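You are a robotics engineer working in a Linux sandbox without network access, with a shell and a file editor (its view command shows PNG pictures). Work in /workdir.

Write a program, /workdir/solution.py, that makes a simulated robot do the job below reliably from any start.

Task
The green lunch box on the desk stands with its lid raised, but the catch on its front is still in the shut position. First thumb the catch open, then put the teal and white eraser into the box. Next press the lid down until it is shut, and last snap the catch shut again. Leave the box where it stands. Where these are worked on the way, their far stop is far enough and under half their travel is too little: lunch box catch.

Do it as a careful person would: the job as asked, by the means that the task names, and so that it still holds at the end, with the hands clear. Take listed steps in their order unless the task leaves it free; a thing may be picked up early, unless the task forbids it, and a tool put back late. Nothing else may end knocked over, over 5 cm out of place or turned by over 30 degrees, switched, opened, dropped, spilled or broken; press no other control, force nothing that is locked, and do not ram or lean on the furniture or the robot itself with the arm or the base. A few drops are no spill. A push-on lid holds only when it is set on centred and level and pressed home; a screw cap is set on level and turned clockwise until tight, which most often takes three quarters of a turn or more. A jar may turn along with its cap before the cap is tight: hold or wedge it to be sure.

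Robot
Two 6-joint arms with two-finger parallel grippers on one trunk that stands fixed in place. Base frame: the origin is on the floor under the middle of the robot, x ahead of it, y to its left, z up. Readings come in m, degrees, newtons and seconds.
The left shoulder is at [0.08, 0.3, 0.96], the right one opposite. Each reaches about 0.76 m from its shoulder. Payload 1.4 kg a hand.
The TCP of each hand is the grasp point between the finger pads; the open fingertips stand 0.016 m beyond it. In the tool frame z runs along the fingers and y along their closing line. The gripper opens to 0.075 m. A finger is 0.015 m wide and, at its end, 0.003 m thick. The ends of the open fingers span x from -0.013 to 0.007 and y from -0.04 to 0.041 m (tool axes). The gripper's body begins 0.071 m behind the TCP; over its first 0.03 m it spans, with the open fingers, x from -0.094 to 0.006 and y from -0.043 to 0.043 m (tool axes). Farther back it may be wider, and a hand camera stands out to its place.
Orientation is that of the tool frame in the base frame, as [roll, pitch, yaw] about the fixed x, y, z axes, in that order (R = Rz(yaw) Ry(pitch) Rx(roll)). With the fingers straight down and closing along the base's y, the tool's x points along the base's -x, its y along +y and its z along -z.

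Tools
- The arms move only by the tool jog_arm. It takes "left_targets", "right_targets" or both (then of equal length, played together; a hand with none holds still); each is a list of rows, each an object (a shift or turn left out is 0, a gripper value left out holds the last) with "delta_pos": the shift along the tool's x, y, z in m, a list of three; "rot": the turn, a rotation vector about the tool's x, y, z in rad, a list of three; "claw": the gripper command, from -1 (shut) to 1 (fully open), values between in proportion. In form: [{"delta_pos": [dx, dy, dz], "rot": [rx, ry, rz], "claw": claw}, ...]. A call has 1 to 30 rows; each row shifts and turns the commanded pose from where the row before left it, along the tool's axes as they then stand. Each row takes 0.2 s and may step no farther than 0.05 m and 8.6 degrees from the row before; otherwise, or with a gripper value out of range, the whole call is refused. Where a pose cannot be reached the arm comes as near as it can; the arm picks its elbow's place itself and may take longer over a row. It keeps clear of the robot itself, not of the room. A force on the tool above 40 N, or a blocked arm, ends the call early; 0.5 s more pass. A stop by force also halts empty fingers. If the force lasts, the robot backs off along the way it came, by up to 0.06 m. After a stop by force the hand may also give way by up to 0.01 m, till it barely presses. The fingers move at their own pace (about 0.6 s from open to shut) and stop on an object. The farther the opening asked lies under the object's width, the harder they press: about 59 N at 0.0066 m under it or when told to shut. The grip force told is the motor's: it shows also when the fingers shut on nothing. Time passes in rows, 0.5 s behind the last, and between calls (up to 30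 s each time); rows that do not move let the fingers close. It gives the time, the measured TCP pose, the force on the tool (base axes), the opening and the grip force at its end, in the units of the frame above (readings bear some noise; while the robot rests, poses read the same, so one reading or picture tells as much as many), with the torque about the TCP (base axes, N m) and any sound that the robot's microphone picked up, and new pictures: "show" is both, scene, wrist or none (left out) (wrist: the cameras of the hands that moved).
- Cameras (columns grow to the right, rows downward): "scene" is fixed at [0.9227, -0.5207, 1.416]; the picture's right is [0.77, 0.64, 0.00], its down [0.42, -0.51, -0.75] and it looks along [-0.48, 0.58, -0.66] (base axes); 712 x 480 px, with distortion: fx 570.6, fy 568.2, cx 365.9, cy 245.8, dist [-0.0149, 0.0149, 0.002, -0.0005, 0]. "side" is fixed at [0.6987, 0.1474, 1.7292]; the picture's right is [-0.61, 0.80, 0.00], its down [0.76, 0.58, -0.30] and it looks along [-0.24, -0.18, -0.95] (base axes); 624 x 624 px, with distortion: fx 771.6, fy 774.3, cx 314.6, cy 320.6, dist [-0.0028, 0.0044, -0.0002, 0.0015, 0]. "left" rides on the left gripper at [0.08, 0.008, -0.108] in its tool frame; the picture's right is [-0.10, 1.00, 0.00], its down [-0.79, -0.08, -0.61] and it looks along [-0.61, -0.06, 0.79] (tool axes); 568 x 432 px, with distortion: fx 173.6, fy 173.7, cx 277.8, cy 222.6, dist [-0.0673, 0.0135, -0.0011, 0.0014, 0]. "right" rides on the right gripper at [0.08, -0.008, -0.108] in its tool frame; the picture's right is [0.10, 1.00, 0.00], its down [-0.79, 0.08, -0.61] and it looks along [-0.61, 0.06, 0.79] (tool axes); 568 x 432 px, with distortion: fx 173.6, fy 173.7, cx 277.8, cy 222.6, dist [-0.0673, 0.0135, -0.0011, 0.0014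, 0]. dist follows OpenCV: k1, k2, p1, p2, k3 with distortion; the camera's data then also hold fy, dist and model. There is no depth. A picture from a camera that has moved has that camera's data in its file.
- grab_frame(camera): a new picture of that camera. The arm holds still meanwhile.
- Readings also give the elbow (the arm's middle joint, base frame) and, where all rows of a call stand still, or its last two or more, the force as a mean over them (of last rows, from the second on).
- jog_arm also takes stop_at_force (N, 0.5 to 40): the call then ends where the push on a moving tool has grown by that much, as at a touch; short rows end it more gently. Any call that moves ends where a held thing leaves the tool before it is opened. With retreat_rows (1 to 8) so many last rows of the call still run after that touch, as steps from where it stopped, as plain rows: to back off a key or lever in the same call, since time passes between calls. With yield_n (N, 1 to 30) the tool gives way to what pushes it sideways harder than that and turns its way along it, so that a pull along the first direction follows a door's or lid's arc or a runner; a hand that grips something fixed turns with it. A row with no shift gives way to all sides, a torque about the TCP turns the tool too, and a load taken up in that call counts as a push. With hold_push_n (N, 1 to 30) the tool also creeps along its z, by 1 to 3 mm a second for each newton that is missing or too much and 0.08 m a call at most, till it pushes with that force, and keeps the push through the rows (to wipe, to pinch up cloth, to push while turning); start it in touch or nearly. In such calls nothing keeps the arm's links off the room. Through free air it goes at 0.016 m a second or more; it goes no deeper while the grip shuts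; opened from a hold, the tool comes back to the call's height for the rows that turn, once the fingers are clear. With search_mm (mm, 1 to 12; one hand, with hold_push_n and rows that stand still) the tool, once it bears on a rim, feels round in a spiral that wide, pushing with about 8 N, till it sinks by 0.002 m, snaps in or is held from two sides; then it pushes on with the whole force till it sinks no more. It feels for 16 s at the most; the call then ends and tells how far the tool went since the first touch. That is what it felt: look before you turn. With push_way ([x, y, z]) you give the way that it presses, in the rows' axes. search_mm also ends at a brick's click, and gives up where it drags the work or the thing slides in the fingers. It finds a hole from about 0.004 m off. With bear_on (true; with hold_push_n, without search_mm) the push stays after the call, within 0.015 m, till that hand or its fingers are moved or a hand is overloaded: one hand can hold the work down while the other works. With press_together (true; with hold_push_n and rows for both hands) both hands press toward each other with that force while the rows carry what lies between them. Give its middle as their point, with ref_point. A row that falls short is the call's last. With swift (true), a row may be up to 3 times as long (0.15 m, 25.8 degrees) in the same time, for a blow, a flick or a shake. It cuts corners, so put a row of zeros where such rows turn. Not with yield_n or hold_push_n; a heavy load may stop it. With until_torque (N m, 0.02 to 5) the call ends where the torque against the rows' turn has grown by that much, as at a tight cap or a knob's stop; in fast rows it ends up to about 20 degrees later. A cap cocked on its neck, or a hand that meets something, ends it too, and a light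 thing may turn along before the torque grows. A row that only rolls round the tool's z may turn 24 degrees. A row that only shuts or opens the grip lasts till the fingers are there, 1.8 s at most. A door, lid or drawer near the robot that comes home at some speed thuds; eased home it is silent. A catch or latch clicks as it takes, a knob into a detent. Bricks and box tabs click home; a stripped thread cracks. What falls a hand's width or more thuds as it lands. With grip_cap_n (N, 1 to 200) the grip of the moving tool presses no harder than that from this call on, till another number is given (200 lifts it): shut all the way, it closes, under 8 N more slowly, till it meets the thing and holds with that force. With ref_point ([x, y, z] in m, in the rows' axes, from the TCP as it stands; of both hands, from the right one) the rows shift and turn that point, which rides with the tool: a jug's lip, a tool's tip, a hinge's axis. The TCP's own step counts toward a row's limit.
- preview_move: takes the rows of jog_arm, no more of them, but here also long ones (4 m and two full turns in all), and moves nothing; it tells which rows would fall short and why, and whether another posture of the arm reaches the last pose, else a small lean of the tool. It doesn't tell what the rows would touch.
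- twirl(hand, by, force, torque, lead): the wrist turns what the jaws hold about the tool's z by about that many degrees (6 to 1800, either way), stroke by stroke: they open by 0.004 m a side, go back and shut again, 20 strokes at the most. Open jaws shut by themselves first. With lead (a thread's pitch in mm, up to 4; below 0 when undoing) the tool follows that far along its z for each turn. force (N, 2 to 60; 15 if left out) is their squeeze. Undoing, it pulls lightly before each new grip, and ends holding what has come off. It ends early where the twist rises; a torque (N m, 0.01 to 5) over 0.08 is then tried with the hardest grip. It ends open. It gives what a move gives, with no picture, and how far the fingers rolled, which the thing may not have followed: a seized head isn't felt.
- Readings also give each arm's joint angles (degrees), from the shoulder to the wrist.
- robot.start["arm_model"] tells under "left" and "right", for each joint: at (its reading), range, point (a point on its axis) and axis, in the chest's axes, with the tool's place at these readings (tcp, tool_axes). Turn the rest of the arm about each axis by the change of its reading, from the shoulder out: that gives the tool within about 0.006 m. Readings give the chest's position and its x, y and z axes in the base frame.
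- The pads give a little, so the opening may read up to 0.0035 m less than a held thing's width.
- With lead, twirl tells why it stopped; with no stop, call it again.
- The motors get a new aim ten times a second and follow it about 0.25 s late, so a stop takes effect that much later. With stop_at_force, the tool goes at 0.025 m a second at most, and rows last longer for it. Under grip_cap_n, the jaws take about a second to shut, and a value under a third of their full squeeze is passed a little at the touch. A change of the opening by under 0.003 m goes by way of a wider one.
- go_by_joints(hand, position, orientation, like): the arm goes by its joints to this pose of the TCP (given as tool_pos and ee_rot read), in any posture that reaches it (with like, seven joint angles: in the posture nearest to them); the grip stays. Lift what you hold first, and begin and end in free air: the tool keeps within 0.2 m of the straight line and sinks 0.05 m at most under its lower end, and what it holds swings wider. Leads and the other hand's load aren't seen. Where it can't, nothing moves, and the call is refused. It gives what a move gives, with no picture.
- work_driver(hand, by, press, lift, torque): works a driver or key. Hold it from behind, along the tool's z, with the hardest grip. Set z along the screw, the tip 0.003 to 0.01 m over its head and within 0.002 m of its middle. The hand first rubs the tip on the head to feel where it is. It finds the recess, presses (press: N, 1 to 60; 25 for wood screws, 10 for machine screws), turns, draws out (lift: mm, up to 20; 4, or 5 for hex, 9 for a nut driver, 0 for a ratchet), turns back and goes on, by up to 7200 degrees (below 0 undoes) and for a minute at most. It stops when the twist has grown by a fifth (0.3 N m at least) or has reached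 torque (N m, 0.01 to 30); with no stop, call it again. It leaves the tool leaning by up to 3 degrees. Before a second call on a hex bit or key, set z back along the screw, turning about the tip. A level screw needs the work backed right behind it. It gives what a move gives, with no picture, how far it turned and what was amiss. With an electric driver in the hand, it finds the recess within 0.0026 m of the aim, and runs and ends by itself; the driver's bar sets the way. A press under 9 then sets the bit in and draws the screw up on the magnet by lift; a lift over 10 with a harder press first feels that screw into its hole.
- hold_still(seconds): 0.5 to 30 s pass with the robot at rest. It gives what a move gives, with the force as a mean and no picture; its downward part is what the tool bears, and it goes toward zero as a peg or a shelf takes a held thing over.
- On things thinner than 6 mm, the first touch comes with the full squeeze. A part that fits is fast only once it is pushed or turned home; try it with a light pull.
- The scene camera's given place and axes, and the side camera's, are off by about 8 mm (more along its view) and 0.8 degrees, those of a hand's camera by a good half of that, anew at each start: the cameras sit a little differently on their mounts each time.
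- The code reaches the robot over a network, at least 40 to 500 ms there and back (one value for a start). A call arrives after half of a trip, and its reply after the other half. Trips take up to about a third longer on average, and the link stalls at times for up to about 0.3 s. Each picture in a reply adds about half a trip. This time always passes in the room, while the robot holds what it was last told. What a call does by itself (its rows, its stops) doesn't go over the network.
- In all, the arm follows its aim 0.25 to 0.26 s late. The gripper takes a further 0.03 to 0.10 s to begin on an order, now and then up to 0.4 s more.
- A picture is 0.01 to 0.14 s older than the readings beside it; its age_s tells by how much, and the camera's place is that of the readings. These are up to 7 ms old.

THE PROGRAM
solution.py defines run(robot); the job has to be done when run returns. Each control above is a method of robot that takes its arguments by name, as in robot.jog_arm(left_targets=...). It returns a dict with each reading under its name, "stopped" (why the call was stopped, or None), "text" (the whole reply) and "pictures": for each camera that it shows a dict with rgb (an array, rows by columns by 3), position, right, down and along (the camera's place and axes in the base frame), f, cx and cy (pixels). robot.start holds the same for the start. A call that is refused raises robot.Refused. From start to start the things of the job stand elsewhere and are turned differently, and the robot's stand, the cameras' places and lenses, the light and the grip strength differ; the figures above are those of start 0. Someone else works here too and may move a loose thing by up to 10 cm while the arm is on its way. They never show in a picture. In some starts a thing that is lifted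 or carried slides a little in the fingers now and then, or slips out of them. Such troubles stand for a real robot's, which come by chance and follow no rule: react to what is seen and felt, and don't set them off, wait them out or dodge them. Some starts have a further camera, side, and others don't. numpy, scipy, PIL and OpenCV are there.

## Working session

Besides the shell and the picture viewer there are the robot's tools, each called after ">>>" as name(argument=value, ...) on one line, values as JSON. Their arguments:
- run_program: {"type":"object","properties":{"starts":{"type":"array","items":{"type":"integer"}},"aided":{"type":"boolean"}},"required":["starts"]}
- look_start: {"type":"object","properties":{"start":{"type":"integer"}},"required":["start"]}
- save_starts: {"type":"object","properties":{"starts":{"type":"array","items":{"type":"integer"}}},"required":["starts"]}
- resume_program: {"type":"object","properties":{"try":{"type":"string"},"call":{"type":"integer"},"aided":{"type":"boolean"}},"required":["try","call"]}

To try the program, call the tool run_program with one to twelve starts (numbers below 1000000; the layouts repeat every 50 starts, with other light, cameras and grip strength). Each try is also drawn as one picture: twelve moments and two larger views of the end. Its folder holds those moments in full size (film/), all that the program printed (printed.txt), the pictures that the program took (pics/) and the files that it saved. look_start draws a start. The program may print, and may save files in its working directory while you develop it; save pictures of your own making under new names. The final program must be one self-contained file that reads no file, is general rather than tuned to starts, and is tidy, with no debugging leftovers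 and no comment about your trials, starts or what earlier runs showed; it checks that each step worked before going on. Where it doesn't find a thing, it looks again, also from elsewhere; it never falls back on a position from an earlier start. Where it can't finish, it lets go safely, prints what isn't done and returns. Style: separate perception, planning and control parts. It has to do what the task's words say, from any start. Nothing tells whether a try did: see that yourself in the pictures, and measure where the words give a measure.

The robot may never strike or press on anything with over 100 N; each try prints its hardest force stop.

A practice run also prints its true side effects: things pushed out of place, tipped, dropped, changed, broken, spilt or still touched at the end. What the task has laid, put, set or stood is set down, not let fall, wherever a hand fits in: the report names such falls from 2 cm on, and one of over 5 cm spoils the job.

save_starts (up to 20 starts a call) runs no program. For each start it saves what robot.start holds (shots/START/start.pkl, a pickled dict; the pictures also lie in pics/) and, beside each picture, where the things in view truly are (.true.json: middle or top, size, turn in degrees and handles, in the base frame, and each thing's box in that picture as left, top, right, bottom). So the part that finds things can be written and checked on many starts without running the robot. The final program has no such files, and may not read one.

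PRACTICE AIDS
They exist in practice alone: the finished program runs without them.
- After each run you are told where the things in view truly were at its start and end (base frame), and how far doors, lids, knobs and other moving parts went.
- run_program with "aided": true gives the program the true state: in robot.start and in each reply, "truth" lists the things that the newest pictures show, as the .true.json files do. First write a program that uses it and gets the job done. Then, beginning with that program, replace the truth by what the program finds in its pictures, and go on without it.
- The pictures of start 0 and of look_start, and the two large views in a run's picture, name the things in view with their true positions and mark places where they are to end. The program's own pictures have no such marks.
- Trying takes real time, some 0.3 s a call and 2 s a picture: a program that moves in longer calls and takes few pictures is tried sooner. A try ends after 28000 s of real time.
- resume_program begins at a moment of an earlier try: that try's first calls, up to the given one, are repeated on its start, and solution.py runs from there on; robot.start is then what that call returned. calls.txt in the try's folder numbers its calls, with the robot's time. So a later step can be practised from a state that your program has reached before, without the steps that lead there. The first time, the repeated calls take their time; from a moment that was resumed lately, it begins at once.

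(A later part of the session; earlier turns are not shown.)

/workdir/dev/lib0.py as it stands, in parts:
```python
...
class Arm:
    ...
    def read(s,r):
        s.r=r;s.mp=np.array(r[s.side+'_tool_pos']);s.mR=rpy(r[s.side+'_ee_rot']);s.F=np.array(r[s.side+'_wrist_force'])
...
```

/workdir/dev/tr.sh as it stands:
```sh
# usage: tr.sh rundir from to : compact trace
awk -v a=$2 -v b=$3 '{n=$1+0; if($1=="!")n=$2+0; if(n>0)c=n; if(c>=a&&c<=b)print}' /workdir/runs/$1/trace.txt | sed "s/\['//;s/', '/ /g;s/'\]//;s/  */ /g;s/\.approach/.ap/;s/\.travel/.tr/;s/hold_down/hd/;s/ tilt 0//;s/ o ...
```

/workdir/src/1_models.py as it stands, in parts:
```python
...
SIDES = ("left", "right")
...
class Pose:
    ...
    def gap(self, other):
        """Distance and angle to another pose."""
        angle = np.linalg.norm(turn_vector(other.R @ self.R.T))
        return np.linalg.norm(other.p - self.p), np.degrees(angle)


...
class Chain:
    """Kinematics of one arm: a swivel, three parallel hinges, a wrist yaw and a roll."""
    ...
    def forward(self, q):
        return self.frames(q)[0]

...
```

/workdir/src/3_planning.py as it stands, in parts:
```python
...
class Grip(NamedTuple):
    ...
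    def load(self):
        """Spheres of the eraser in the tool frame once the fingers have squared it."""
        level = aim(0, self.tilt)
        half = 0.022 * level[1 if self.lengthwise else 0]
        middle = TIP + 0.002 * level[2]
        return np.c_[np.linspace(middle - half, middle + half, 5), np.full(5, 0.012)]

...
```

>>> run_program(starts=[178,174,199,152,197,161,160,150,198,195,182,187], aided=true)

```text
start 178: the program ran to its end; ended at 348 s after 152 calls; force stops 0; side effects: none; picture: runs/038_start178/film.png
truly, at the start (base frame, m): lunch box catch middle [0.373, -0.147, 0.807], turned to 0.0 degrees (shut 0.0, open 80.0); eraser middle [0.508, 0.116, 0.766], turned 86.0 degrees; lunch box middle [0.45, -0.133, 0.781], turned -80.0 degrees; lunch box lid middle [0.523, -0.12, 0.881], turned to 75.0 degrees (shut 0.0, open 105.0); toy car middle [0.604, 0.39, 0.773], turned -70.0 degrees; front wheel middle [0.611, 0.37, 0.766], turned to 0.0 degrees (shut 0.0, open 360.0); rear wheel middle [0.597, 0.41, 0.766], turned to 0.0 degrees (shut 0.0, open 360.0); coin middle [0.65, 0.25, 0.761], turned -90.0 degrees; tumbler middle [0.68, -0.27, 0.806], turned -90.0 degrees; letter block middle [0.714, 0.35, 0.777], turned -102.0 degrees; pencil middle [0.664, 0.09, 0.764], turned -8.0 degrees; sponge middle [0.67, -0.51, 0.778]; coin middle [0.73, 0.25, 0.761], turned -90.0 degrees; coin middle [0.74, 0.195, 0.761], turned -90.0 degrees; water bottle middle [0.78, -0.37, 0.866], turned -90.0 degrees; notebook middle [0.679, -0.05, 0.766], turned -86.0 degrees
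truly, at the end (base frame, m): lunch box catch middle [0.373, -0.147, 0.807], turned to 0.0 degrees (shut 0.0, open 80.0); lunch box middle [0.45, -0.134, 0.781], turned -80.0 degrees; lunch box lid middle [0.447, -0.134, 0.827], turned to -0.0 degrees (shut 0.0, open 105.0); rear wheel middle [0.597, 0.41, 0.766], turned to 0.0 degrees (shut 0.0, open 360.0); toy car middle [0.604, 0.39, 0.773], turned -70.0 degrees; front wheel middle [0.611, 0.37, 0.766], turned to 0.0 degrees (shut 0.0, open 360.0); coin middle [0.65, 0.25, 0.761], turned -90.0 degrees; tumbler middle [0.68, -0.27, 0.806], turned -90.0 degrees; sponge middle [0.67, -0.51, 0.778]; letter block middle [0.714, 0.35, 0.777], turned -102.0 degrees; baseball cap middle [0.695, 0.537, 0.811], turned -65.0 degrees
truly, parts that move: lunch box catch turns from 0 (shut) to 80 (open) degrees: 0 at the start, 0 to 80 on the way, 0 at the end; lunch box lid turns from 0 (shut) to 105 (open) degrees: 75 at the start, -0 to 105 on the way, -0 at the end; front wheel turns from 0 (shut) to 360 (open) degrees: 0 at the start, 0 to 0 on the way, 0 at the end; rear wheel turns from 0 (shut) to 360 (open) degrees: 0 at the start, 0 to 0 on the way, 0 at the end
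Done: the eraser is in the lunch box, and lid and catch are shut.
sounds ['103click', '136click'] calls 152 real 1011

start 174: the program ran to its end; ended at 361 s after 145 calls; force stops 0; side effects: none; picture: runs/038_start174/film.png
truly, at the start (base frame, m): lunch box catch middle [0.382, -0.131, 0.807], turned to 0.0 degrees (shut 0.0, open 80.0); eraser middle [0.526, 0.101, 0.766], turned -46.0 degrees; lunch box middle [0.459, -0.146, 0.781], turned -101.0 degrees; lunch box lid middle [0.531, -0.16, 0.881], turned to 75.0 degrees (shut 0.0, open 105.0); toy car middle [0.657, 0.39, 0.773], turned -70.0 degrees; rear wheel middle [0.65, 0.41, 0.766], turned to 0.0 degrees (shut 0.0, open 360.0); front wheel middle [0.664, 0.37, 0.766], turned to 0.0 degrees (shut 0.0, open 360.0); coin middle [0.7, 0.25, 0.761], turned -90.0 degrees; letter block middle [0.767, 0.35, 0.777], turned -102.0 degrees; pencil middle [0.717, 0.09, 0.764], turned -8.0 degrees; coin middle [0.78, 0.25, 0.761], turned -90.0 degrees; coin middle [0.79, 0.195, 0.761], turned -90.0 degrees; tumbler middle [0.73, -0.27, 0.806], turned -90.0 degrees; baseball cap middle [0.749, 0.537, 0.811], turned -65.0 degrees
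truly, at the end (base frame, m): lunch box catch middle [0.38, -0.136, 0.807], turned to 0.0 degrees (shut 0.0, open 80.0); lunch box middle [0.457, -0.15, 0.781], turned -100.0 degrees; lunch box lid middle [0.454, -0.149, 0.827], turned to -0.0 degrees (shut 0.0, open 105.0); rear wheel middle [0.65, 0.41, 0.766], turned to 0.0 degrees (shut 0.0, open 360.0); toy car middle [0.657, 0.39, 0.773], turned -70.0 degrees; front wheel middle [0.664, 0.37, 0.766], turned to 0.0 degrees (shut 0.0, open 360.0); coin middle [0.7, 0.25, 0.761], turned -90.0 degrees; tumbler middle [0.73, -0.27, 0.806], turned -90.0 degrees; sponge middle [0.72, -0.51, 0.778]
truly, parts that move: lunch box catch turns from 0 (shut) to 80 (open) degrees: 0 at the start, 0 to 80 on the way, 0 at the end; lunch box lid turns from 0 (shut) to 105 (open) degrees: 75 at the start, -0 to 105 on the way, -0 at the end; rear wheel turns from 0 (shut) to 360 (open) degrees: 0 at the start, 0 to 0 on the way, 0 at the end; front wheel turns from 0 (shut) to 360 (open) degrees: 0 at the start, 0 to 0 on the way, 0 at the end
Done: the eraser is in the lunch box, and lid and catch are shut.
sounds ['96click', '129click'] calls 145 real 1035

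start 199: the program ran to its end; ended at 334 s after 148 calls; force stops 0; side effects: none; picture: runs/038_start199/film.png
truly, at the start (base frame, m): lunch box catch middle [0.382, -0.098, 0.807], turned to 0.0 degrees (shut 0.0, open 80.0); eraser middle [0.543, 0.086, 0.766], turned 63.0 degrees; lunch box middle [0.459, -0.083, 0.781], turned -79.0 degrees; lunch box lid middle [0.531, -0.069, 0.881], turned to 75.0 degrees (shut 0.0, open 105.0); coin middle [0.7, 0.25, 0.761], turned -90.0 degrees; tumbler middle [0.73, -0.27, 0.806], turned -90.0 degrees; toy car middle [0.734, 0.39, 0.773], turned -70.0 degrees; rear wheel middle [0.727, 0.41, 0.766], turned to 0.0 degrees (shut 0.0, open 360.0); front wheel middle [0.741, 0.37, 0.766], turned to 0.0 degrees (shut 0.0, open 360.0); sponge middle [0.72, -0.51, 0.778]; coin middle [0.78, 0.25, 0.761], turned -90.0 degrees; coin middle [0.79, 0.195, 0.761], turned -90.0 degrees; water bottle middle [0.83, -0.37, 0.866], turned -90.0 degrees
truly, at the end (base frame, m): lunch box catch middle [0.382, -0.098, 0.807], turned to 0.0 degrees (shut 0.0, open 80.0); lunch box middle [0.459, -0.083, 0.781], turned -79.0 degrees; lunch box lid middle [0.457, -0.084, 0.827], turned to -0.0 degrees (shut 0.0, open 105.0); coin middle [0.7, 0.25, 0.761], turned -90.0 degrees; rear wheel middle [0.727, 0.41, 0.766], turned to 0.0 degrees (shut 0.0, open 360.0); toy car middle [0.734, 0.39, 0.773], turned -70.0 degrees; tumbler middle [0.73, -0.27, 0.806], turned -90.0 degrees; front wheel middle [0.741, 0.37, 0.766], turned to 0.0 degrees (shut 0.0, open 360.0); sponge middle [0.72, -0.51, 0.778]
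truly, parts that move: lunch box catch turns from 0 (shut) to 80 (open) degrees: 0 at the start, 0 to 80 on the way, 0 at the end; lunch box lid turns from 0 (shut) to 105 (open) degrees: 75 at the start, -0 to 105 on the way, -0 at the end; rear wheel turns from 0 (shut) to 360 (open) degrees: 0 at the start, 0 to 0 on the way, 0 at the end; front wheel turns from 0 (shut) to 360 (open) degrees: 0 at the start, 0 to 0 on the way, 0 at the end
Done: the eraser is in the lunch box, and lid and catch are shut.
sounds ['99click', '132click'] calls 148 real 1041

start 152: the program ran to its end; ended at 333 s after 150 calls; force stops 0; side effects: none; picture: runs/038_start152/film.png
truly, at the start (base frame, m): lunch box catch middle [0.387, -0.082, 0.807], turned to 0.0 degrees (shut 0.0, open 80.0); eraser middle [0.426, 0.156, 0.766], turned -120.0 degrees; lunch box middle [0.463, -0.062, 0.781], turned -75.0 degrees; lunch box lid middle [0.534, -0.043, 0.881], turned to 75.0 degrees (shut 0.0, open 105.0); coin middle [0.7, 0.3, 0.761], turned -90.0 degrees; front wheel middle [0.681, 0.42, 0.766], turned to 0.0 degrees (shut 0.0, open 360.0); toy car middle [0.674, 0.44, 0.773], turned -70.0 degrees; rear wheel middle [0.667, 0.46, 0.766], turned to 0.0 degrees (shut 0.0, open 360.0); tumbler middle [0.73, -0.22, 0.806], turned -90.0 degrees; sponge middle [0.72, -0.46, 0.778]; pencil middle [0.734, 0.14, 0.764], turned -8.0 degrees; water bottle middle [0.83, -0.32, 0.866], turned -90.0 degrees; lid middle [0.83, -0.32, 0.97], turned -90.0 degrees
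truly, at the end (base frame, m): lunch box catch middle [0.387, -0.081, 0.807], turned to 0.0 degrees (shut 0.0, open 80.0); lunch box middle [0.462, -0.062, 0.781], turned -75.0 degrees; lunch box lid middle [0.46, -0.063, 0.827], turned to -0.0 degrees (shut 0.0, open 105.0); toy car middle [0.674, 0.44, 0.773], turned -70.0 degrees; rear wheel middle [0.667, 0.46, 0.766], turned to 0.0 degrees (shut 0.0, open 360.0); front wheel middle [0.681, 0.42, 0.766], turned to 0.0 degrees (shut 0.0, open 360.0); coin middle [0.7, 0.3, 0.761], turned -90.0 degrees; sponge middle [0.72, -0.46, 0.778]; tumbler middle [0.73, -0.22, 0.806], turned -90.0 degrees
truly, parts that move: lunch box catch turns from 0 (shut) to 80 (open) degrees: 0 at the start, 0 to 80 on the way, 0 at the end; lunch box lid turns from 0 (shut) to 105 (open) degrees: 75 at the start, -0 to 105 on the way, -0 at the end; front wheel turns from 0 (shut) to 360 (open) degrees: 0 at the start, 0 to 0 on the way, 0 at the end; rear wheel turns from 0 (shut) to 360 (open) degrees: 0 at the start, 0 to 0 on the way, 0 at the end
Done: the eraser is in the lunch box, and lid and catch are shut.
sounds ['99click', '134click'] calls 150 real 1049

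start 197: the program ran to its end; ended at 354 s after 158 calls; force stops 0; side effects: none; picture: runs/038_start197/film.png
truly, at the start (base frame, m): lunch box catch middle [0.508, -0.207, 0.807], turned to 0.0 degrees (shut 0.0, open 80.0); eraser middle [0.49, -0.043, 0.766], turned 124.0 degrees; lunch box middle [0.586, -0.218, 0.781], turned -98.0 degrees; lunch box lid middle [0.659, -0.228, 0.881], turned to 75.0 degrees (shut 0.0, open 105.0); coin middle [0.7, 0.2, 0.761], turned -90.0 degrees; tumbler middle [0.73, -0.32, 0.806], turned -90.0 degrees; rear wheel middle [0.744, 0.36, 0.766], turned to 0.0 degrees (shut 0.0, open 360.0); toy car middle [0.751, 0.34, 0.773], turned -70.0 degrees; front wheel middle [0.758, 0.32, 0.766], turned to 0.0 degrees (shut 0.0, open 360.0); coin middle [0.78, 0.2, 0.761], turned -90.0 degrees; sponge middle [0.72, -0.56, 0.778]; coin middle [0.79, 0.145, 0.761], turned -90.0 degrees
truly, at the end (base frame, m): lunch box catch middle [0.509, -0.211, 0.807], turned to 0.0 degrees (shut 0.0, open 80.0); lunch box middle [0.586, -0.221, 0.781], turned -97.0 degrees; lunch box lid middle [0.584, -0.221, 0.827], turned to -0.0 degrees (shut 0.0, open 105.0); tumbler middle [0.73, -0.32, 0.806], turned -90.0 degrees; coin middle [0.7, 0.2, 0.761], turned -90.0 degrees; rear wheel middle [0.744, 0.36, 0.766], turned to 0.0 degrees (shut 0.0, open 360.0)
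truly, parts that move: lunch box catch turns from 0 (shut) to 80 (open) degrees: 0 at the start, 0 to 80 on the way, 0 at the end; lunch box lid turns from 0 (shut) to 105 (open) degrees: 75 at the start, -0 to 105 on the way, -0 at the end; rear wheel turns from 0 (shut) to 360 (open) degrees: 0 at the start, 0 to 0 on the way, 0 at the end; front wheel turns from 0 (shut) to 360 (open) degrees: 0 at the start, 0 to 0 on the way, 0 at the end; radio tuning knob turns from 0 (shut) to 270 (open) degrees: 0 at the start, 0 to 0 on the way, 0 at the end; right hutch drawer slides from 0 (shut) to 150 (open) mm: 0 at the start, 0 to 0 on the way, 0 at the end; radio volume knob turns from 0 (shut) to 270 (open) degrees: 0 at the start, 0 to 0 on the way, 0 at the end; desk fan vanes turns from 0 (shut) to 180 (open) degrees: 0 at the start, 0 to 0 on the way, 0 at the end
Could not yet put the eraser into the box: the eraser is not where it was put.
Done: the eraser is in the lunch box, and lid and catch are shut.
sounds ['110click', '142click'] calls 158 real 1024

start 161: the program ran to its end; ended at 469 s after 182 calls; force stops 0; side effects: none; picture: runs/038_start161/film.png
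truly, at the start (base frame, m): lunch box catch middle [0.493, -0.216, 0.807], turned to 0.0 degrees (shut 0.0, open 80.0); eraser middle [0.567, 0.143, 0.766], turned -171.0 degrees; lunch box middle [0.571, -0.215, 0.781], turned -90.0 degrees; lunch box lid middle [0.645, -0.214, 0.881], turned to 75.0 degrees (shut 0.0, open 105.0); rear wheel middle [0.743, 0.317, 0.766], turned to 0.0 degrees (shut 0.0, open 360.0); toy car middle [0.75, 0.297, 0.773], turned -70.0 degrees; front wheel middle [0.757, 0.277, 0.766], turned to 0.0 degrees (shut 0.0, open 360.0); coin middle [0.75, 0.2, 0.761], turned -90.0 degrees; tumbler middle [0.78, -0.32, 0.806], turned -90.0 degrees
truly, at the end (base frame, m): lunch box catch middle [0.499, -0.214, 0.807], turned to 0.0 degrees (shut 0.0, open 80.0); lunch box middle [0.577, -0.216, 0.781], turned -91.0 degrees; lunch box lid middle [0.574, -0.216, 0.827], turned to -0.0 degrees (shut 0.0, open 105.0); rear wheel middle [0.743, 0.317, 0.766], turned to 0.0 degrees (shut 0.0, open 360.0); toy car middle [0.75, 0.297, 0.773], turned -70.0 degrees
truly, parts that move: lunch box catch turns from 0 (shut) to 80 (open) degrees: 0 at the start, 0 to 80 on the way, 0 at the end; lunch box lid turns from 0 (shut) to 105 (open) degrees: 75 at the start, -0 to 105 on the way, -0 at the end; rear wheel turns from 0 (shut) to 360 (open) degrees: 0 at the start, 0 to 0 on the way, 0 at the end; front wheel turns from 0 (shut) to 360 (open) degrees: 0 at the start, 0 to 0 on the way, 0 at the end
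Could not yet open the catch: stopped in row 8 (left hand): the arm was blocked (hand on something outside); the commanded pose is now the measured one.
Done: the eraser is in the lunch box, and lid and catch are shut.
sounds ['133click', '166click'] calls 182 real 1194

start 160: the program ran to its end; ended at 399 s after 162 calls; force stops 0; side effects: none; picture: runs/038_start160/film.png
truly, at the start (base frame, m): lunch box catch middle [0.522, -0.179, 0.807], turned to 0.0 degrees (shut 0.0, open 80.0); eraser middle [0.49, -0.01, 0.766], turned -97.0 degrees; lunch box middle [0.6, -0.179, 0.781], turned -90.0 degrees; lunch box lid middle [0.674, -0.179, 0.881], turned to 75.0 degrees (shut 0.0, open 105.0); rear wheel middle [0.743, 0.331, 0.766], turned to 0.0 degrees (shut 0.0, open 360.0); toy car middle [0.75, 0.311, 0.773], turned -70.0 degrees; front wheel middle [0.757, 0.291, 0.766], turned to 0.0 degrees (shut 0.0, open 360.0); coin middle [0.75, 0.2, 0.761], turned -90.0 degrees; tumbler middle [0.78, -0.32, 0.806], turned -90.0 degrees
truly, at the end (base frame, m): lunch box catch middle [0.522, -0.179, 0.807], turned to 0.0 degrees (shut 0.0, open 80.0); lunch box middle [0.6, -0.179, 0.781], turned -90.0 degrees; lunch box lid middle [0.597, -0.179, 0.827], turned to -0.0 degrees (shut 0.0, open 105.0); rear wheel middle [0.743, 0.331, 0.766], turned to 0.0 degrees (shut 0.0, open 360.0); toy car middle [0.75, 0.311, 0.773], turned -70.0 degrees
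truly, parts that move: lunch box catch turns from 0 (shut) to 80 (open) degrees: 0 at the start, 0 to 80 on the way, 0 at the end; lunch box lid turns from 0 (shut) to 105 (open) degrees: 75 at the start, -0 to 105 on the way, -0 at the end; rear wheel turns from 0 (shut) to 360 (open) degrees: 0 at the start, 0 to 0 on the way, 0 at the end; front wheel turns from 0 (shut) to 360 (open) degrees: 0 at the start, 0 to 0 on the way, 0 at the end; right hutch drawer slides from 0 (shut) to 150 (open) mm: 0 at the start, 0 to 0 on the way, 0 at the end; radio volume knob turns from 0 (shut) to 270 (open) degrees: 0 at the start, 0 to 0 on the way, 0 at the end
Done: the eraser is in the lunch box, and lid and catch are shut.
sounds ['114click', '146click'] calls 162 real 1024

start 150: the program ran to its end; ended at 338 s after 154 calls; force stops 0; side effects: none; picture: runs/038_start150/film.png
truly, at the start (base frame, m): lunch box catch middle [0.582, -0.099, 0.807], turned to 0.0 degrees (shut 0.0, open 80.0); eraser middle [0.593, 0.167, 0.766], turned 87.0 degrees; lunch box middle [0.659, -0.086, 0.781], turned -80.0 degrees; lunch box lid middle [0.732, -0.073, 0.881], turned to 75.0 degrees (shut 0.0, open 105.0); coin middle [0.75, 0.25, 0.761], turned -90.0 degrees; tumbler middle [0.78, -0.27, 0.806], turned -90.0 degrees; sponge middle [0.77, -0.51, 0.778]; rear wheel middle [0.808, 0.41, 0.766], turned to 0.0 degrees (shut 0.0, open 360.0); toy car middle [0.815, 0.39, 0.773], turned -70.0 degrees; front wheel middle [0.822, 0.37, 0.766], turned to 0.0 degrees (shut 0.0, open 360.0)
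truly, at the end (base frame, m): lunch box catch middle [0.582, -0.099, 0.807], turned to 0.0 degrees (shut 0.0, open 80.0); lunch box middle [0.659, -0.086, 0.781], turned -80.0 degrees; lunch box lid middle [0.656, -0.086, 0.827], turned to -0.0 degrees (shut 0.0, open 105.0)
truly, parts that move: lunch box catch turns from 0 (shut) to 80 (open) degrees: 0 at the start, 0 to 80 on the way, 0 at the end; lunch box lid turns from 0 (shut) to 105 (open) degrees: 75 at the start, -0 to 105 on the way, -0 at the end; rear wheel turns from 0 (shut) to 360 (open) degrees: 0 at the start, 0 to 0 on the way, 0 at the end; front wheel turns from 0 (shut) to 360 (open) degrees: 0 at the start, 0 to 0 on the way, 0 at the end; radio volume knob turns from 0 (shut) to 270 (open) degrees: 0 at the start, 0 to 0 on the way, 0 at the end; right hutch drawer slides from 0 (shut) to 150 (open) mm: 0 at the start, 0 to 0 on the way, 0 at the end
Done: the eraser is in the lunch box, and lid and catch are shut.
sounds ['105click', '138click'] calls 154 real 927

start 198: the program ran to its end; ended at 332 s after 157 calls; force stops 0; side effects: none; picture: runs/038_start198/film.png
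truly, at the start (base frame, m): lunch box catch middle [0.573, -0.039, 0.807], turned to 0.0 degrees (shut 0.0, open 80.0); eraser middle [0.569, 0.208, 0.766], turned 109.0 degrees; lunch box middle [0.65, -0.052, 0.781], turned -100.0 degrees; lunch box lid middle [0.723, -0.064, 0.881], turned to 75.0 degrees (shut 0.0, open 105.0); coin middle [0.75, 0.3, 0.761], turned -90.0 degrees; tumbler middle [0.78, -0.22, 0.806], turned -90.0 degrees; sponge middle [0.77, -0.46, 0.778]
truly, at the end (base frame, m): lunch box catch middle [0.572, -0.038, 0.807], turned to 0.0 degrees (shut 0.0, open 80.0); lunch box middle [0.649, -0.052, 0.781], turned -100.0 degrees; lunch box lid middle [0.646, -0.051, 0.827], turned to -0.0 degrees (shut 0.0, open 105.0)
truly, parts that move: lunch box catch turns from 0 (shut) to 80 (open) degrees: 0 at the start, 0 to 80 on the way, 0 at the end; lunch box lid turns from 0 (shut) to 105 (open) degrees: 75 at the start, -0 to 105 on the way, -0 at the end; front wheel turns from 0 (shut) to 360 (open) degrees: 0 at the start, 0 to 0 on the way, 0 at the end; rear wheel turns from 0 (shut) to 360 (open) degrees: 0 at the start, 0 to 0 on the way, 0 at the end; radio volume knob turns from 0 (shut) to 270 (open) degrees: 0 at the start, 0 to 0 on the way, 0 at the end; right hutch drawer slides from 0 (shut) to 150 (open) mm: 0 at the start, 0 to 0 on the way, 0 at the end; radio tuning knob turns from 0 (shut) to 270 (open) degrees: 0 at the start, 0 to 0 on the way, 0 at the end
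Done: the eraser is in the lunch box, and lid and catch are shut.
sounds ['105click', '141click'] calls 157 real 992

start 195: the program ran to its end; ended at 339 s after 149 calls; force stops 0; side effects: none; picture: runs/038_start195/film.png
truly, at the start (base frame, m): lunch box catch middle [0.411, -0.191, 0.807], turned to 0.0 degrees (shut 0.0, open 80.0); eraser middle [0.434, 0.202, 0.766], turned 137.0 degrees; lunch box middle [0.487, -0.21, 0.781], turned -104.0 degrees; lunch box lid middle [0.559, -0.228, 0.881], turned to 75.0 degrees (shut 0.0, open 105.0); coin middle [0.7, 0.3, 0.761], turned -90.0 degrees; toy car middle [0.7, 0.395, 0.773], turned -70.0 degrees; rear wheel middle [0.693, 0.415, 0.766], turned to 0.0 degrees (shut 0.0, open 360.0); front wheel middle [0.707, 0.375, 0.766], turned to 0.0 degrees (shut 0.0, open 360.0); tumbler middle [0.73, -0.22, 0.806], turned -90.0 degrees; sponge middle [0.72, -0.46, 0.778]; coin middle [0.78, 0.3, 0.761], turned -90.0 degrees; coin middle [0.79, 0.245, 0.761], turned -90.0 degrees; pencil middle [0.76, 0.095, 0.764], turned -8.0 degrees; letter block middle [0.81, 0.355, 0.777], turned -102.0 degrees; water bottle middle [0.83, -0.32, 0.866], turned -90.0 degrees; lid middle [0.83, -0.32, 0.97], turned -90.0 degrees
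truly, at the end (base frame, m): lunch box catch middle [0.413, -0.194, 0.807], turned to 0.0 degrees (shut 0.0, open 80.0); lunch box middle [0.49, -0.212, 0.781], turned -103.0 degrees; lunch box lid middle [0.487, -0.211, 0.827], turned to -0.0 degrees (shut 0.0, open 105.0); rear wheel middle [0.693, 0.415, 0.766], turned to 0.0 degrees (shut 0.0, open 360.0); toy car middle [0.7, 0.395, 0.773], turned -70.0 degrees; coin middle [0.7, 0.3, 0.761], turned -90.0 degrees; front wheel middle [0.707, 0.375, 0.766], turned to 0.0 degrees (shut 0.0, open 360.0); sponge middle [0.72, -0.46, 0.778]
truly, parts that move: lunch box catch turns from 0 (shut) to 80 (open) degrees: 0 at the start, 0 to 80 on the way, 0 at the end; lunch box lid turns from 0 (shut) to 105 (open) degrees: 75 at the start, -0 to 105 on the way, -0 at the end; rear wheel turns from 0 (shut) to 360 (open) degrees: 0 at the start, 0 to 0 on the way, 0 at the end; front wheel turns from 0 (shut) to 360 (open) degrees: 0 at the start, 0 to 0 on the way, 0 at the end
Done: the eraser is in the lunch box, and lid and catch are shut.
sounds ['100click', '133click'] calls 149 real 997

start 182: the program ran to its end; ended at 334 s after 146 calls; force stops 0; side effects: none; picture: runs/038_start182/film.png
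truly, at the start (base frame, m): lunch box catch middle [0.394, -0.055, 0.807], turned to 0.0 degrees (shut 0.0, open 80.0); eraser middle [0.451, 0.289, 0.766], turned 105.0 degrees; lunch box middle [0.471, -0.067, 0.781], turned -99.0 degrees; lunch box lid middle [0.544, -0.078, 0.881], turned to 75.0 degrees (shut 0.0, open 105.0); coin middle [0.65, 0.3, 0.761], turned -90.0 degrees; tumbler middle [0.68, -0.22, 0.806], turned -90.0 degrees; toy car middle [0.695, 0.44, 0.773], turned -70.0 degrees; front wheel middle [0.702, 0.42, 0.766], turned to 0.0 degrees (shut 0.0, open 360.0); rear wheel middle [0.688, 0.46, 0.766], turned to 0.0 degrees (shut 0.0, open 360.0); coin middle [0.73, 0.3, 0.761], turned -90.0 degrees; coin middle [0.74, 0.245, 0.761], turned -90.0 degrees; water bottle middle [0.78, -0.32, 0.866], turned -90.0 degrees; lid middle [0.78, -0.32, 0.97], turned -90.0 degrees; pencil middle [0.755, 0.14, 0.764], turned -8.0 degrees; spray bottle middle [0.7, -0.61, 0.895], turned 90.0 degrees; letter block middle [0.805, 0.4, 0.777], turned -102.0 degrees
truly, at the end (base frame, m): lunch box catch middle [0.393, -0.054, 0.807], turned to 0.0 degrees (shut 0.0, open 80.0); lunch box middle [0.47, -0.066, 0.781], turned -99.0 degrees; lunch box lid middle [0.467, -0.065, 0.827], turned to -0.0 degrees (shut 0.0, open 105.0); coin middle [0.65, 0.3, 0.761], turned -90.0 degrees; sponge middle [0.67, -0.46, 0.778]; toy car middle [0.695, 0.44, 0.773], turned -70.0 degrees; rear wheel middle [0.688, 0.46, 0.766], turned to 0.0 degrees (shut 0.0, open 360.0); tumbler middle [0.68, -0.22, 0.806], turned -90.0 degrees; front wheel middle [0.702, 0.42, 0.766], turned to 0.0 degrees (shut 0.0, open 360.0); coin middle [0.73, 0.3, 0.761], turned -90.0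 degrees; coin middle [0.74, 0.245, 0.761], turned -90.0 degrees; spray bottle middle [0.7, -0.61, 0.895], turned 90.0 degrees; lid middle [0.78, -0.32, 0.97], turned -90.0 degrees
truly, parts that move: lunch box catch turns from 0 (shut) to 80 (open) degrees: 0 at the start, 0 to 80 on the way, 0 at the end; lunch box lid turns from 0 (shut) to 105 (open) degrees: 75 at the start, -0 to 105 on the way, -0 at the end; front wheel turns from 0 (shut) to 360 (open) degrees: 0 at the start, 0 to 0 on the way, 0 at the end; rear wheel turns from 0 (shut) to 360 (open) degrees: 0 at the start, 0 to 0 on the way, 0 at the end
Done: the eraser is in the lunch box, and lid and catch are shut.
sounds ['95click', '130click'] calls 146 real 1047

start 187: the program ran to its end; ended at 338 s after 149 calls; force stops 0; side effects: none; picture: runs/038_start187/film.png
truly, at the start (base frame, m): lunch box catch middle [0.4, -0.026, 0.807], turned to 0.0 degrees (shut 0.0, open 80.0); eraser middle [0.546, 0.122, 0.766], turned 177.0 degrees; lunch box middle [0.478, -0.033, 0.781], turned -95.0 degrees; lunch box lid middle [0.551, -0.04, 0.881], turned to 75.0 degrees (shut 0.0, open 105.0); front wheel middle [0.655, 0.42, 0.766], turned to 0.0 degrees (shut 0.0, open 360.0); toy car middle [0.648, 0.44, 0.773], turned -70.0 degrees; rear wheel middle [0.641, 0.46, 0.766], turned to 0.0 degrees (shut 0.0, open 360.0); coin middle [0.7, 0.3, 0.761], turned -90.0 degrees; tumbler middle [0.73, -0.22, 0.806], turned -90.0 degrees; pencil middle [0.708, 0.14, 0.764], turned -8.0 degrees; sponge middle [0.72, -0.46, 0.778]; letter block middle [0.758, 0.4, 0.777], turned -102.0 degrees; coin middle [0.78, 0.3, 0.761], turned -90.0 degrees; coin middle [0.79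, 0.245, 0.761], turned -90.0 degrees; water bottle middle [0.83, -0.32, 0.866], turned -90.0 degrees; lid middle [0.83, -0.32, 0.97], turned -90.0 degrees
truly, at the end (base frame, m): lunch box catch middle [0.397, -0.031, 0.807], turned to 0.0 degrees (shut 0.0, open 80.0); lunch box middle [0.475, -0.036, 0.781], turned -94.0 degrees; lunch box lid middle [0.472, -0.036, 0.827], turned to -0.0 degrees (shut 0.0, open 105.0); toy car middle [0.648, 0.44, 0.773], turned -70.0 degrees; rear wheel middle [0.641, 0.46, 0.766], turned to 0.0 degrees (shut 0.0, open 360.0); front wheel middle [0.655, 0.42, 0.766], turned to 0.0 degrees (shut 0.0, open 360.0); coin middle [0.7, 0.3, 0.761], turned -90.0 degrees; sponge middle [0.72, -0.46, 0.778]; tumbler middle [0.73, -0.22, 0.806], turned -90.0 degrees
truly, parts that move: lunch box catch turns from 0 (shut) to 80 (open) degrees: 0 at the start, 0 to 80 on the way, 0 at the end; lunch box lid turns from 0 (shut) to 105 (open) degrees: 75 at the start, -0 to 105 on the way, -0 at the end; front wheel turns from 0 (shut) to 360 (open) degrees: 0 at the start, 0 to 0 on the way, 0 at the end; rear wheel turns from 0 (shut) to 360 (open) degrees: 0 at the start, 0 to 0 on the way, 0 at the end
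Done: the eraser is in the lunch box, and lid and catch are shut.
sounds ['100click', '133click'] calls 149 real 995
```

```bash
cd /workdir; python3 dev/scan.py $(ls runs | grep ^038); for r in runs/038_*; do echo $r $(grep -h PAIR $r/trace.txt | sed 's/PAIR//'); done; sh dev/tr.sh 038_start161 8 62; tail -n 3 dev/mk0.txt
```

```text
038_start150 8 si6; 14 si6; 25 si6; 25 jump8; 42 si6; 69 si6; 84r approach(50,-0,204) F[5, 1, -2]; 88 si6; 125 si6; 131 si6; 144 si5; 154 si6
038_start152 8 le6; 39 catch77/80; 60r lower(22,224,5) F[3, 2, -5]; 70r lower(4,1,8) F[2, 0, -5]; 85 si6; 85 jump8; 93 ri6; 140 ri6
038_start160 14 si6; 25 si6; 32 ri6; 32 lid76.3/105.0; 44 si6; 54 sc6; 59 ERASER[11] False ri9/39 at; 62 ri6; 64 ri5; 75 ri6; 75 sc6; 75 si6; 91 sc6; 97 si6; 103 ri6; 162 si6
038_start161 >>> Could not yet open the catch: stopped in row 8 (left hand): the arm was blocked (hand on something outside); the commanded pose is now the measured one.; 49 si6; 68 catch77/80; 81 BOXFAIL ri0/0 [0; 81 BOXFAIL ri0/0 [0; 84 BOXFAIL ri0/0 [0; 84 BOXFAIL ri0/0 [0; 86 BOXFAIL ri0/0 [0; 86 BOXFAIL ri0/0 [0; 127 ri6; 131 moved(5, 0, -1)
038_start174 28 ri6; 28 lid76.2/105.0; 39 catch76/80; 52 le6; 56l lower(22,258,4) F[3, -1, -5]; 69 moved(-2, -4, 1); 81 sc6; 85 ri6; 90 ri6
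038_start178 14 jump20; 39 catch77/80; 92 ri6; 104r lower_lid(-88,-3,129) F[-5, 1, 3]
038_start182 14 jump8; 55l lower(-69,353,4) F[3, 1, -8]; 66l lower(1,-1,11) F[2, -1, -5]
038_start187 57l lower(60,160,3) F[3, -1, -5]; 73 moved(-3, -4, 1); 85 si6; 104 si6; 139 catch3/0; 149 si6
038_start195 14 jump8; 40 catch76/80; 57l lower(-153,391,2) F[4, -1, -7]; 84 si6
038_start197 59r lower(-117,163,4) F[2, 1, -5]; 75 moved(0, -3, 1); 75 ERASER[14] False ri8 at; >>> Could not yet put the eraser into the box: the eraser is not where it was put.; 95 si6
038_start198 96r lower_lid(1,3,147) F[-6, -4, 3]; 99 ri6; 103 si6; 131 si6; 147 si6
038_start199 40 catch77/80; 138 ri6
runs/038_start150 left 3.2 (8,94,42 a-36 t72 r-90) right 0.0 (-93,0,30 a0 t45 r0) left 1.7 (-35,30,79 a-42 t50 r-0) right 0.5 (-80,0,50 a10 t50 r90)
runs/038_start152 left 4.3 (0,87,39 a-66 t66 r-90) right 1.0 (-93,0,30 a0 t40 r0) right 0.5 (-15,-30,77 a14 t20 r-45) left 0.8 (-81,0,50 a-10 t45 r90)
runs/038_start160 left 3.2 (8,94,42 a-36 t72 r-90) right 0.0 (-93,0,30 a0 t45 r0) right 0.5 (-15,-30,77 a10 t20 r-45) left 1.8 (-80,0,50 a-20 t55 r90)
runs/038_start161 left 3.2 (7,93,42 a-40 t72 r-90) right 0.2 (-93,0,30 a0 t40 r0) left 3.4 (7,94,39 a-39 t66 r-90) right 0.2 (-93,0,30 a0 t40 r0) right 0.5 (-35,-30,77 a8 t20 r-45) left 2.8 (-80,0,50 a-20 t55 r90)
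runs/038_start174 left 3.5 (6,92,42 a-44 t72 r-90) right 0.7 (-93,0,30 a-10 t40 r0) left 1.0 (-15,30,76 a-38 t20 r-90) right 1.0 (-80,0,50 a0 t50 r-90)
runs/038_start178 left 3.6 (0,86,42 a-68 t72 r-90) right 2.3 (-93,0,30 a-10 t35 r-0) right 1.0 (-15,-60,77 a5 t20 r-45) left 3.8 (-82,0,50 a-20 t35 r90)
runs/038_start182 left 3.7 (7,93,42 a-39 t72 r-90) right 0.0 (-93,0,30 a0 t45 r0) left 0.5 (-15,30,77 a-32 t20 r45) right 0.0 (-80,0,50 a0 t50 r-90)
runs/038_start187 left 3.9 (7,93,42 a-39 t72 r-90) right 0.0 (-93,0,30 a0 t45 r0) right 0.5 (-15,-30,77 a35 t20 r-45) left 0.0 (-80,0,50 a0 t50 r90)
runs/038_start195 left 3.5 (7,92,42 a-43 t72 r-90) right 0.9 (-93,0,30 a-10 t40 r0) right 0.5 (-15,-30,77 a22 t20 r-45) left 0.5 (-80,0,50 a-10 t50 r90)
runs/038_start197 left 3.5 (6,92,42 a-44 t72 r-90) right 0.0 (-93,0,30 a0 t45 r0) right 0.4 (-35,-30,77 a13 t20 r0) left 1.3 (-80,0,50 a-10 t55 r-90)
runs/038_start198 right 3.5 (7,-93,42 a39 t72 r90) left 0.2 (-93,0,30 a0 t50 r0) right 1.3 (-15,-60,77 a28 t30 r-45) left 0.1 (-80,0,50 a0 t55 r90)
runs/038_start199 left 3.9 (1,88,39 a-64 t66 r-90) right 1.0 (-93,0,30 a-10 t40 r0) right 0.5 (-15,-30,77 a15 t20 r-45) left 0.8 (-81,0,50 a-10 t45 r90)
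 8 BOX[0] True sc10 si9 le8/56 ri9/37 [ 5 8 -3] [-8 8 0] 578,-218,1 L75.0 C0 | 571,-215,0 L75.0 C0.0
PAIR left 3.2 (7,93,42 a-40 t72 r-90) right 0.2 (-93,0,30 a0 t40 r0)
10 45s l oc.hd.ap (-7,92,93 a-40 t72 r-90) F [ 0 -1 0]
 14 BOX[1] True le9 sc10 si9 [ 4 1 -1] 577,-215,0 L75.1 C0 | 571,-215,0 L75.0 C0.0
15 53s l oc.hd.ap (6,93,82 a-40 t72 r-90) F [-1 1 1]
16 55s l oc.hd (7,93,61 a-40 t72 r-90) F [0 0 1]
 17 BOX[2] True le8 [-3 -2 0] 578,-214,0 L75.3 C0 | 571,-215,0 L75.0 C0.0
18 58s l oc.hd (7,92,44 a-40 t73 r-90) F [0 0 0]
 ! 19 {'stopped': 'stopped in row 8 (left hand): the arm was blocked (hand on something outside); the commanded pose is now the measured one stopped in row 8 (left hand)': 'the arm was block
>>> Could not yet open the catch: stopped in row 8 (left hand): the arm was blocked (hand on something outside); the commanded pose is now the measured one.
20 62s l withdraw.back_off (7,91,46 a-40 t73 r-90) F [0 0 0]
21 65s l withdraw.back_off (7,92,98 a-40 t71 r-90) F [-1 1 1]
22 67s r withdraw.park (-247,-147,156 a4 t10 r-1) F [ 0 0 -1] op 10
24 75s l withdraw.park (-247,573,162 a2 t9 r7) F [ 1 0 -9]
 30 BOX[3] True sc8 si7 le8 ri8/51 [0 3 1] [-1 4 -5] 575,-215,0 L104.2 C0 | 571,-215,0 L105.0 C0.0
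PAIR left 3.4 (7,94,39 a-39 t66 r-90) right 0.2 (-93,0,30 a0 t40 r0)
31 110s l oc.hd.ap (-6,93,91 a-40 t66 r-90) F [ 1 -2 -1]
 35 BOX[4] True le8 sc8 si7 [ 0 -1 -3] 575,-215,0 L104.3 C0 | 571,-215,0 L105.0 C0.0
36 117s l oc.hd.ap (8,95,79 a-39 t66 r-90) F [-1 1 0]
37 119s l oc.hd (6,91,61 a-40 t66 r-90) F [ 1 -1 0]
38 120s l oc.hd (6,95,57 a-39 t66 r-90) F [0 1 1]
39 122s l oc.hd (5,94,56 a-40 t66 r-90) F [0 0 0]
40 123s l oc.hd (8,95,59 a-39 t66 r-90) F [0 0 0]
 41 BOX[5] True le8 [-2 -2 -1] 575,-214,0 L104.6 C0 | 571,-215,0 L105.0 C0.0
42 126s l oc.hd (6,93,43 a-39 t66 r-90) F [0 0 0]
43 129s l oc.hd (6,93,40 a-40 t66 r-90) F [ 0 0 -6]
45 134s r oc.ap (-69,-1,110 a0 t40 r0) F [1 0 0]
 49 BOX[6] True ri7 sc8 si6 [ 3 -5 2] 573,-215,0 L104.3 C0 | 571,-215,0 L105.0 C0.0
50 142s r oc.ap (-60,-1,95 a-1 t39 r-0) F [ 1 0 -2]
51 144s r oc.ap (-58,1,97 a0 t40 r1) F [-1 0 2]
52 146s r oc (-51,0,71 a0 t40 r0) F [ 2 0 -3]
 53 BOX[7] True ri8 [-1 2 0] 574,-216,-0 L103.8 C0 | 571,-215,0 L105.0 C0.0
54 148s r oc (-52,1,55 a-0 t40 r-0) F [ 2 0 -3]
55 150s r oc (-52,-1,56 a-0 t40 r-0) F [-1 0 1]
56 151s r oc (-52,0,55 a-0 t40 r-0) F [0 0 0]
57 152s r oc (-51,0,57 a0 t40 r0) F [-1 0 2]
58 154s r oc (-56,1,55 a0 t40 r0) F [0 0 1]
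59 156s r oc (-60,0,51 a0 t40 r-0) F [-2 0 -1]
60 158s r oc (-61,0,51 a0 t39 r-0) F [-2 0 -2]
61 159s r oc (-67,-0,48 a0 t38 r-0) F [-2 0 -3]
62 161s r oc (-91,-4,31 a-1 t33 r-2) F [-1 0 -3]
1027 b0.422,-0.137,2 e0.403,0.234,177 ok arm16  box10  x7  rt45a-40 put:l20 rt35a-10 38s
1028 b0.615,-0.180,5 e0.451,0.171,171 ok arm38  box21  x103  rt45a0 put:r40L rt45a10 22s
1029 b0.620,-0.073,-14 e0.452,0.137,177 ok arm25  box16  x99  lt45a0 put:l40 lt55a0 40s
```

```bash
cd /workdir; sh dev/tr.sh 038_start197 62 95
```

```text
62 159s r se.pick (-117,161,67 a39 t25 r-1) F [0 0 1] op 62
63 162s r se.ap (-13,-1,78 a16 t25 r-0) F [ 0 0 -1] op 62
 67 BOX[12] True ri7 sc9 si7 [3 5 0] 593,-218,-8 L104.6 C79 | 586,-218,-8 L105.0 C80.0
68 168s r se.ap (-3,0,65 a16 t24 r-1) F [ 0 0 -1] op 62
69 169s r se.ap (2,1,69 a17 t26 r1) F [0 0 2] op 62
70 172s r se.set_down.lower (-0,1,29 a17 t25 r0) F [ 1 0 -3] op 62
71 173s r se.set_down.lower (0,0,26 a16 t25 r-0) F [ 1 0 -2] op 62
72 175s r se.set_down.lower (3,1,8 a16 t26 r-0) F [ 1 0 -4] op 62
74 179s r se.set_down (1,2,65 a17 t25 r0) F [-1 0 3] op 75
 75 BOX[13] True ri8 [-1 3 -1] 592,-220,-7 L104.4 C79 | 586,-221,-7 L105.0 C80.0
 75 ERASER[14] False ri8 at 497,-41,124 ([0.584, -0.22, 0.77], 101.0, 0)
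>>> Could not yet put the eraser into the box: the eraser is not where it was put.
76 191s r withdraw.park (-241,-173,159 a10 t11 r-2) F [ 0 0 -1] op 75
 81 BOX[15] True sc9 si7 le7 ri6/53 [ 5 4 -2] [4 3 3] 593,-221,-7 L104.6 C80 | 586,-221,-7 L105.0 C80.0
 85 BOX[16] True le8 ri6/53 sc9 si7 [ 0 0 -1] [0 0 0] 593,-221,-7 L104.7 C80 | 586,-221,-7 L105.0 C80.0
 85 ERASER[17] True le:0.33 sc:0.36 si:0.48 si9/17 at 590,-223,101 ([0.584, -0.22, 0.77], 101.0, 0)
 89 BOX[18] True le8 ri6/53 sc9 si7 [ 0 0 -1] [0 0 0] 593,-221,-7 L104.7 C80 | 586,-221,-7 L105.0 C80.0
91 236s r sl.lower_lid.ap (53,1,213 a-0 t49 r-90) F [1 0 0] op 50
 95 BOX[19] True ri8 sc9 si6 [ 0 -3 -5] 593,-221,-7 L104.8 C80 | 586,-221,-7 L105.0 C80.0
```

```bash
cd /workdir; cat > dev/y2.py <<'E'
import sys,glob,pickle
exec(''.join(open(f).read() for f in sorted(glob.glob('/workdir/src/[1-5]_*.py'))))
np.set_printoptions(precision=1,suppress=True,linewidth=200)
for r in sys.argv[1:]:
    L=pickle.load(open(f'{r}/log.pkl','rb'));C={s:Chain(L['start'],s) for s in SIDES};o=[]
    for n,side,who,cmd,q,h,b,lag in L['joints']:
        d,a=C[side].forward(cmd).gap(C[side].forward(q))
        if d>0.04 or a>9: o.append(f"{n}{side[0]} {who[:2]}..{who[-6:]} {d*1000:.0f}mm {a:.1f}d {cmd-q}")
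    print(r[5:],*o,sep='\n   ')
E
python3 dev/y2.py runs/037_* runs/038_start16* runs/038_start17* runs/038_start15*; sed -n 15,22p runs/038_start161/calls.txt | cut -c1-300; grep '! 19' runs/038_start161/trace.txt
```

```text
037_start143
   19l oc..d_down 58mm 11.7d [ 0.1  2.5  1.3  8.1  2.8 -1.2]
037_start144
   19l oc..d_down 79mm 11.8d [-0.2  3.   1.4  7.4  0.4 -1.2]
   33r oc..oc 45mm 8.6d [ 0.   1.3  1.3  6.  -0.4 -0. ]
   121r sl..d_down 60mm 9.4d [-0.2  4.   3.   2.4  0.4 -0.3]
037_start146
   19l oc..d_down 78mm 11.6d [-0.3  2.8  1.5  7.3  0.1 -1.2]
   156l sl..d_down 77mm 12.3d [-0.3  2.6  1.6  8.   0.5 -1.2]
038_start160
   19l oc..d_down 81mm 12.6d [-0.2  3.   1.7  7.9  0.7 -1.3]
   37r oc..oc 42mm 7.6d [ 0.2  1.1  1.6  5.  -0.9 -0. ]
   131r sl..d_down 68mm 11.4d [-0.2  4.   3.   4.2 -1.9  0.8]
038_start161
   43l oc..d_down 78mm 12.1d [-0.1  2.9  1.6  7.6  0.9 -1.1]
   151r sl..d_down 63mm 10.9d [-0.1  3.8  3.   4.  -1.8  0.8]
038_start174
   19l oc..d_down 73mm 13.6d [ 0.1  2.8  1.8  9.6  1.3 -1.6]
   113l sl..d_down 74mm 12.5d [-0.1  4.   2.4  5.8  2.6 -1. ]
038_start178
   19l oc..d_down 67mm 12.8d [-0.1  2.7  1.5  9.1  1.9 -1.6]
   120r sl..d_down 52mm 9.7d [-0.2  3.   2.4  4.1 -2.   0.7]
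038_start150
   19l oc..d_down 80mm 12.5d [-0.   2.9  1.7  7.9  0.6 -1.2]
   122l sl..d_down 79mm 12.6d [0.  3.5 1.8 7.3 0.1 0.1]
038_start152
   19l oc..d_down 59mm 12.1d [-0.3  2.2  1.4  9.   2.2 -1.7]
   119r sl..d_down 54mm 10.1d [ 0.   3.7  1.8  4.4 -1.9  0.9]
15 53.0 s jog_arm
16 54.6 s jog_arm
17 55.0 s grab_frame
18 57.7 s jog_arm
19 60.7 s jog_arm
20 61.7 s jog_arm
21 64.8 s jog_arm
22 66.7 s jog_arm
   ! 19 {'stopped': 'stopped in row 8 (left hand): the arm was blocked (hand on something outside); the commanded pose is now the measured one', 'stopped in row 8 (left hand)': 'the arm was blocked (hand on something outside); the commanded pose is now the measured one'}
```

```bash
cd /workdir; cat > dev/y3.py <<'E'
import sys,glob,pickle
exec(''.join(open(f).read() for f in sorted(glob.glob('/workdir/src/[1-5]_*.py'))))
np.set_printoptions(precision=1,suppress=True,linewidth=200)
o=[]
for f in sorted(glob.glob('runs/*/log.pkl')):
    try: L=pickle.load(open(f,'rb'));J=L['joints'];C={s:Chain(L['start'],s) for s in SIDES}
    except Exception: continue
    for n,side,who,cmd,q,h,b,lag in J:
        d,a=C[side].forward(cmd).gap(C[side].forward(q))
        if d>.06 or a>11: o.append((d,a,f[5:-8],n,who[:2],cmd-q))
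        if '038_start161' in f and n in (16,18,42): print(n,'bias',b,'cmd-q',cmd-q)
for x in sorted(o,key=lambda x:-x[0])[:8]: print(f'{x[0]*1000:.0f} {x[1]:.1f}',*x[2:])
print()
for x in sorted(o,key=lambda x:-x[1])[:6]: print(f'{x[0]*1000:.0f} {x[1]:.1f}',*x[2:])
E
python3 dev/y3.py; grep -l blocked runs/*/trace.txt runs/*/printed.txt
```

```text
runs/022_start100/trace.txt
runs/038_start161/trace.txt
runs/008_start8/printed.txt
runs/022_start100/printed.txt
runs/038_start161/printed.txtTraceback (most recent call last):
  File "/workdir/dev/y3.py", line 8, in <module>
    for n,side,who,cmd,q,h,b,lag in J:
        ^^^^^^^^^^^^^^^^^^^^^^^^
ValueError: not enough values to unpack (expected 8, got 7)
```

```bash
cd /workdir; sed -i 's/for n,side,who,cmd,q,h,b,lag in J:/for n,side,who,cmd,q,h,b,*_ in J:/' dev/y3.py; python3 dev/y3.py; grep -B3 blocked runs/022_start100/trace.txt | cut -c1-170 | head -8; grep blocked runs/008_start8/printed.txt | cut -c1-300
```

```text
16 bias [-0.1  0.2 -0.3  0.1 -0.2 -0.1] cmd-q [-0.3  0.9 -0.6 -0.7 -0.3  0.1]
18 bias [-0.1  0.2 -0.2 -0.2 -0.   0. ] cmd-q [-0.3  1.  -0.8 -0.  -0.  -0. ]
42 bias [-0.  -0.3 -0.1  0.1  0.  -0.1] cmd-q [-0.2  1.  -0.7 -0.3 -0.3 -0.4]
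483 99.4 013_start24 116 sc [-90.2 -40.6  12.3  42.3 -47.2  16.7]
88 14.1 011_start0 108 sl [0.1 4.  2.  8.1 0.3 0.2]
85 13.7 019_start55 114 sl [-0.2  4.9  2.9  5.8 -2.1  1. ]
84 14.0 019_start74 111 sl [-0.1  4.3  3.2  6.1  3.1 -1.2]
82 12.8 010_start0 131 sc [-0.1  3.8  2.2  6.8  0.2  0.1]
82 13.9 022_start24 123 sl [-0.1  4.5  2.7  6.2  3.5 -1.1]
81 12.6 038_start160 19 oc [-0.2  3.   1.7  7.9  0.7 -1.3]
80 13.5 038_start195 19 oc [-0.   3.2  1.8  8.9  1.4 -1.6]

483 99.4 013_start24 116 sc [-90.2 -40.6  12.3  42.3 -47.2  16.7]
88 14.1 011_start0 108 sl [0.1 4.  2.  8.1 0.3 0.2]
84 14.0 019_start74 111 sl [-0.1  4.3  3.2  6.1  3.1 -1.2]
82 13.9 022_start24 123 sl [-0.1  4.5  2.7  6.2  3.5 -1.1]
79 13.8 038_start198 19 oc [-0.1  3.   2.1  9.2  1.4 -1.5]
85 13.7 019_start55 114 sl [-0.2  4.9  2.9  5.8 -2.1  1. ]
123 245s l sl.press_lid.hold_down (-37,30,91 a-42 t49 r0) F [ 1 -1 -1] op 0
  124 BOX[22] True le9 [-1 -2  0] 661,-86,9 L0.0 C80 | 658,-87,10 tilt 0 L-0.0 C80.0
125 247s l sl.press_lid.hold_down (-35,31,79 a-42 t50 r-0) F [ 1 -1 -1] op 0
   ! 126 {'stopped': 'stopped in row 13 (left hand): the arm was blocked (hand on something outside); the commanded pose is now the measured one', 'stopped in row 13 (lef
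>>> Could not yet press the lid shut: stopped in row 13 (left hand): the arm was blocked (hand on something outside); the commanded pose is now the measured one.
--
146 286s l sl.press_lid.hold_down (-34,30,94 a-42 t50 r0) F [ 0  0 -1] op 0
  147 BOX[26] True le9 [-1 -2  0] 660,-87,9 L0.0 C80 | 658,-87,10 tilt 0 L-0.0 C80.0
 l 30.1 lag [ 86.2 -73.2 109.1] F [ 1.7 -0.7  0.9] op 0.0 {'stopped': 'stopped in row 14 (left hand): the arm was blocked (hand on something outside); the commanded pose is now the measured one', 'stops so far': 1, 'stopped in row 14 (left hand)': 'the arm was blocked (hand on something outside); th
```

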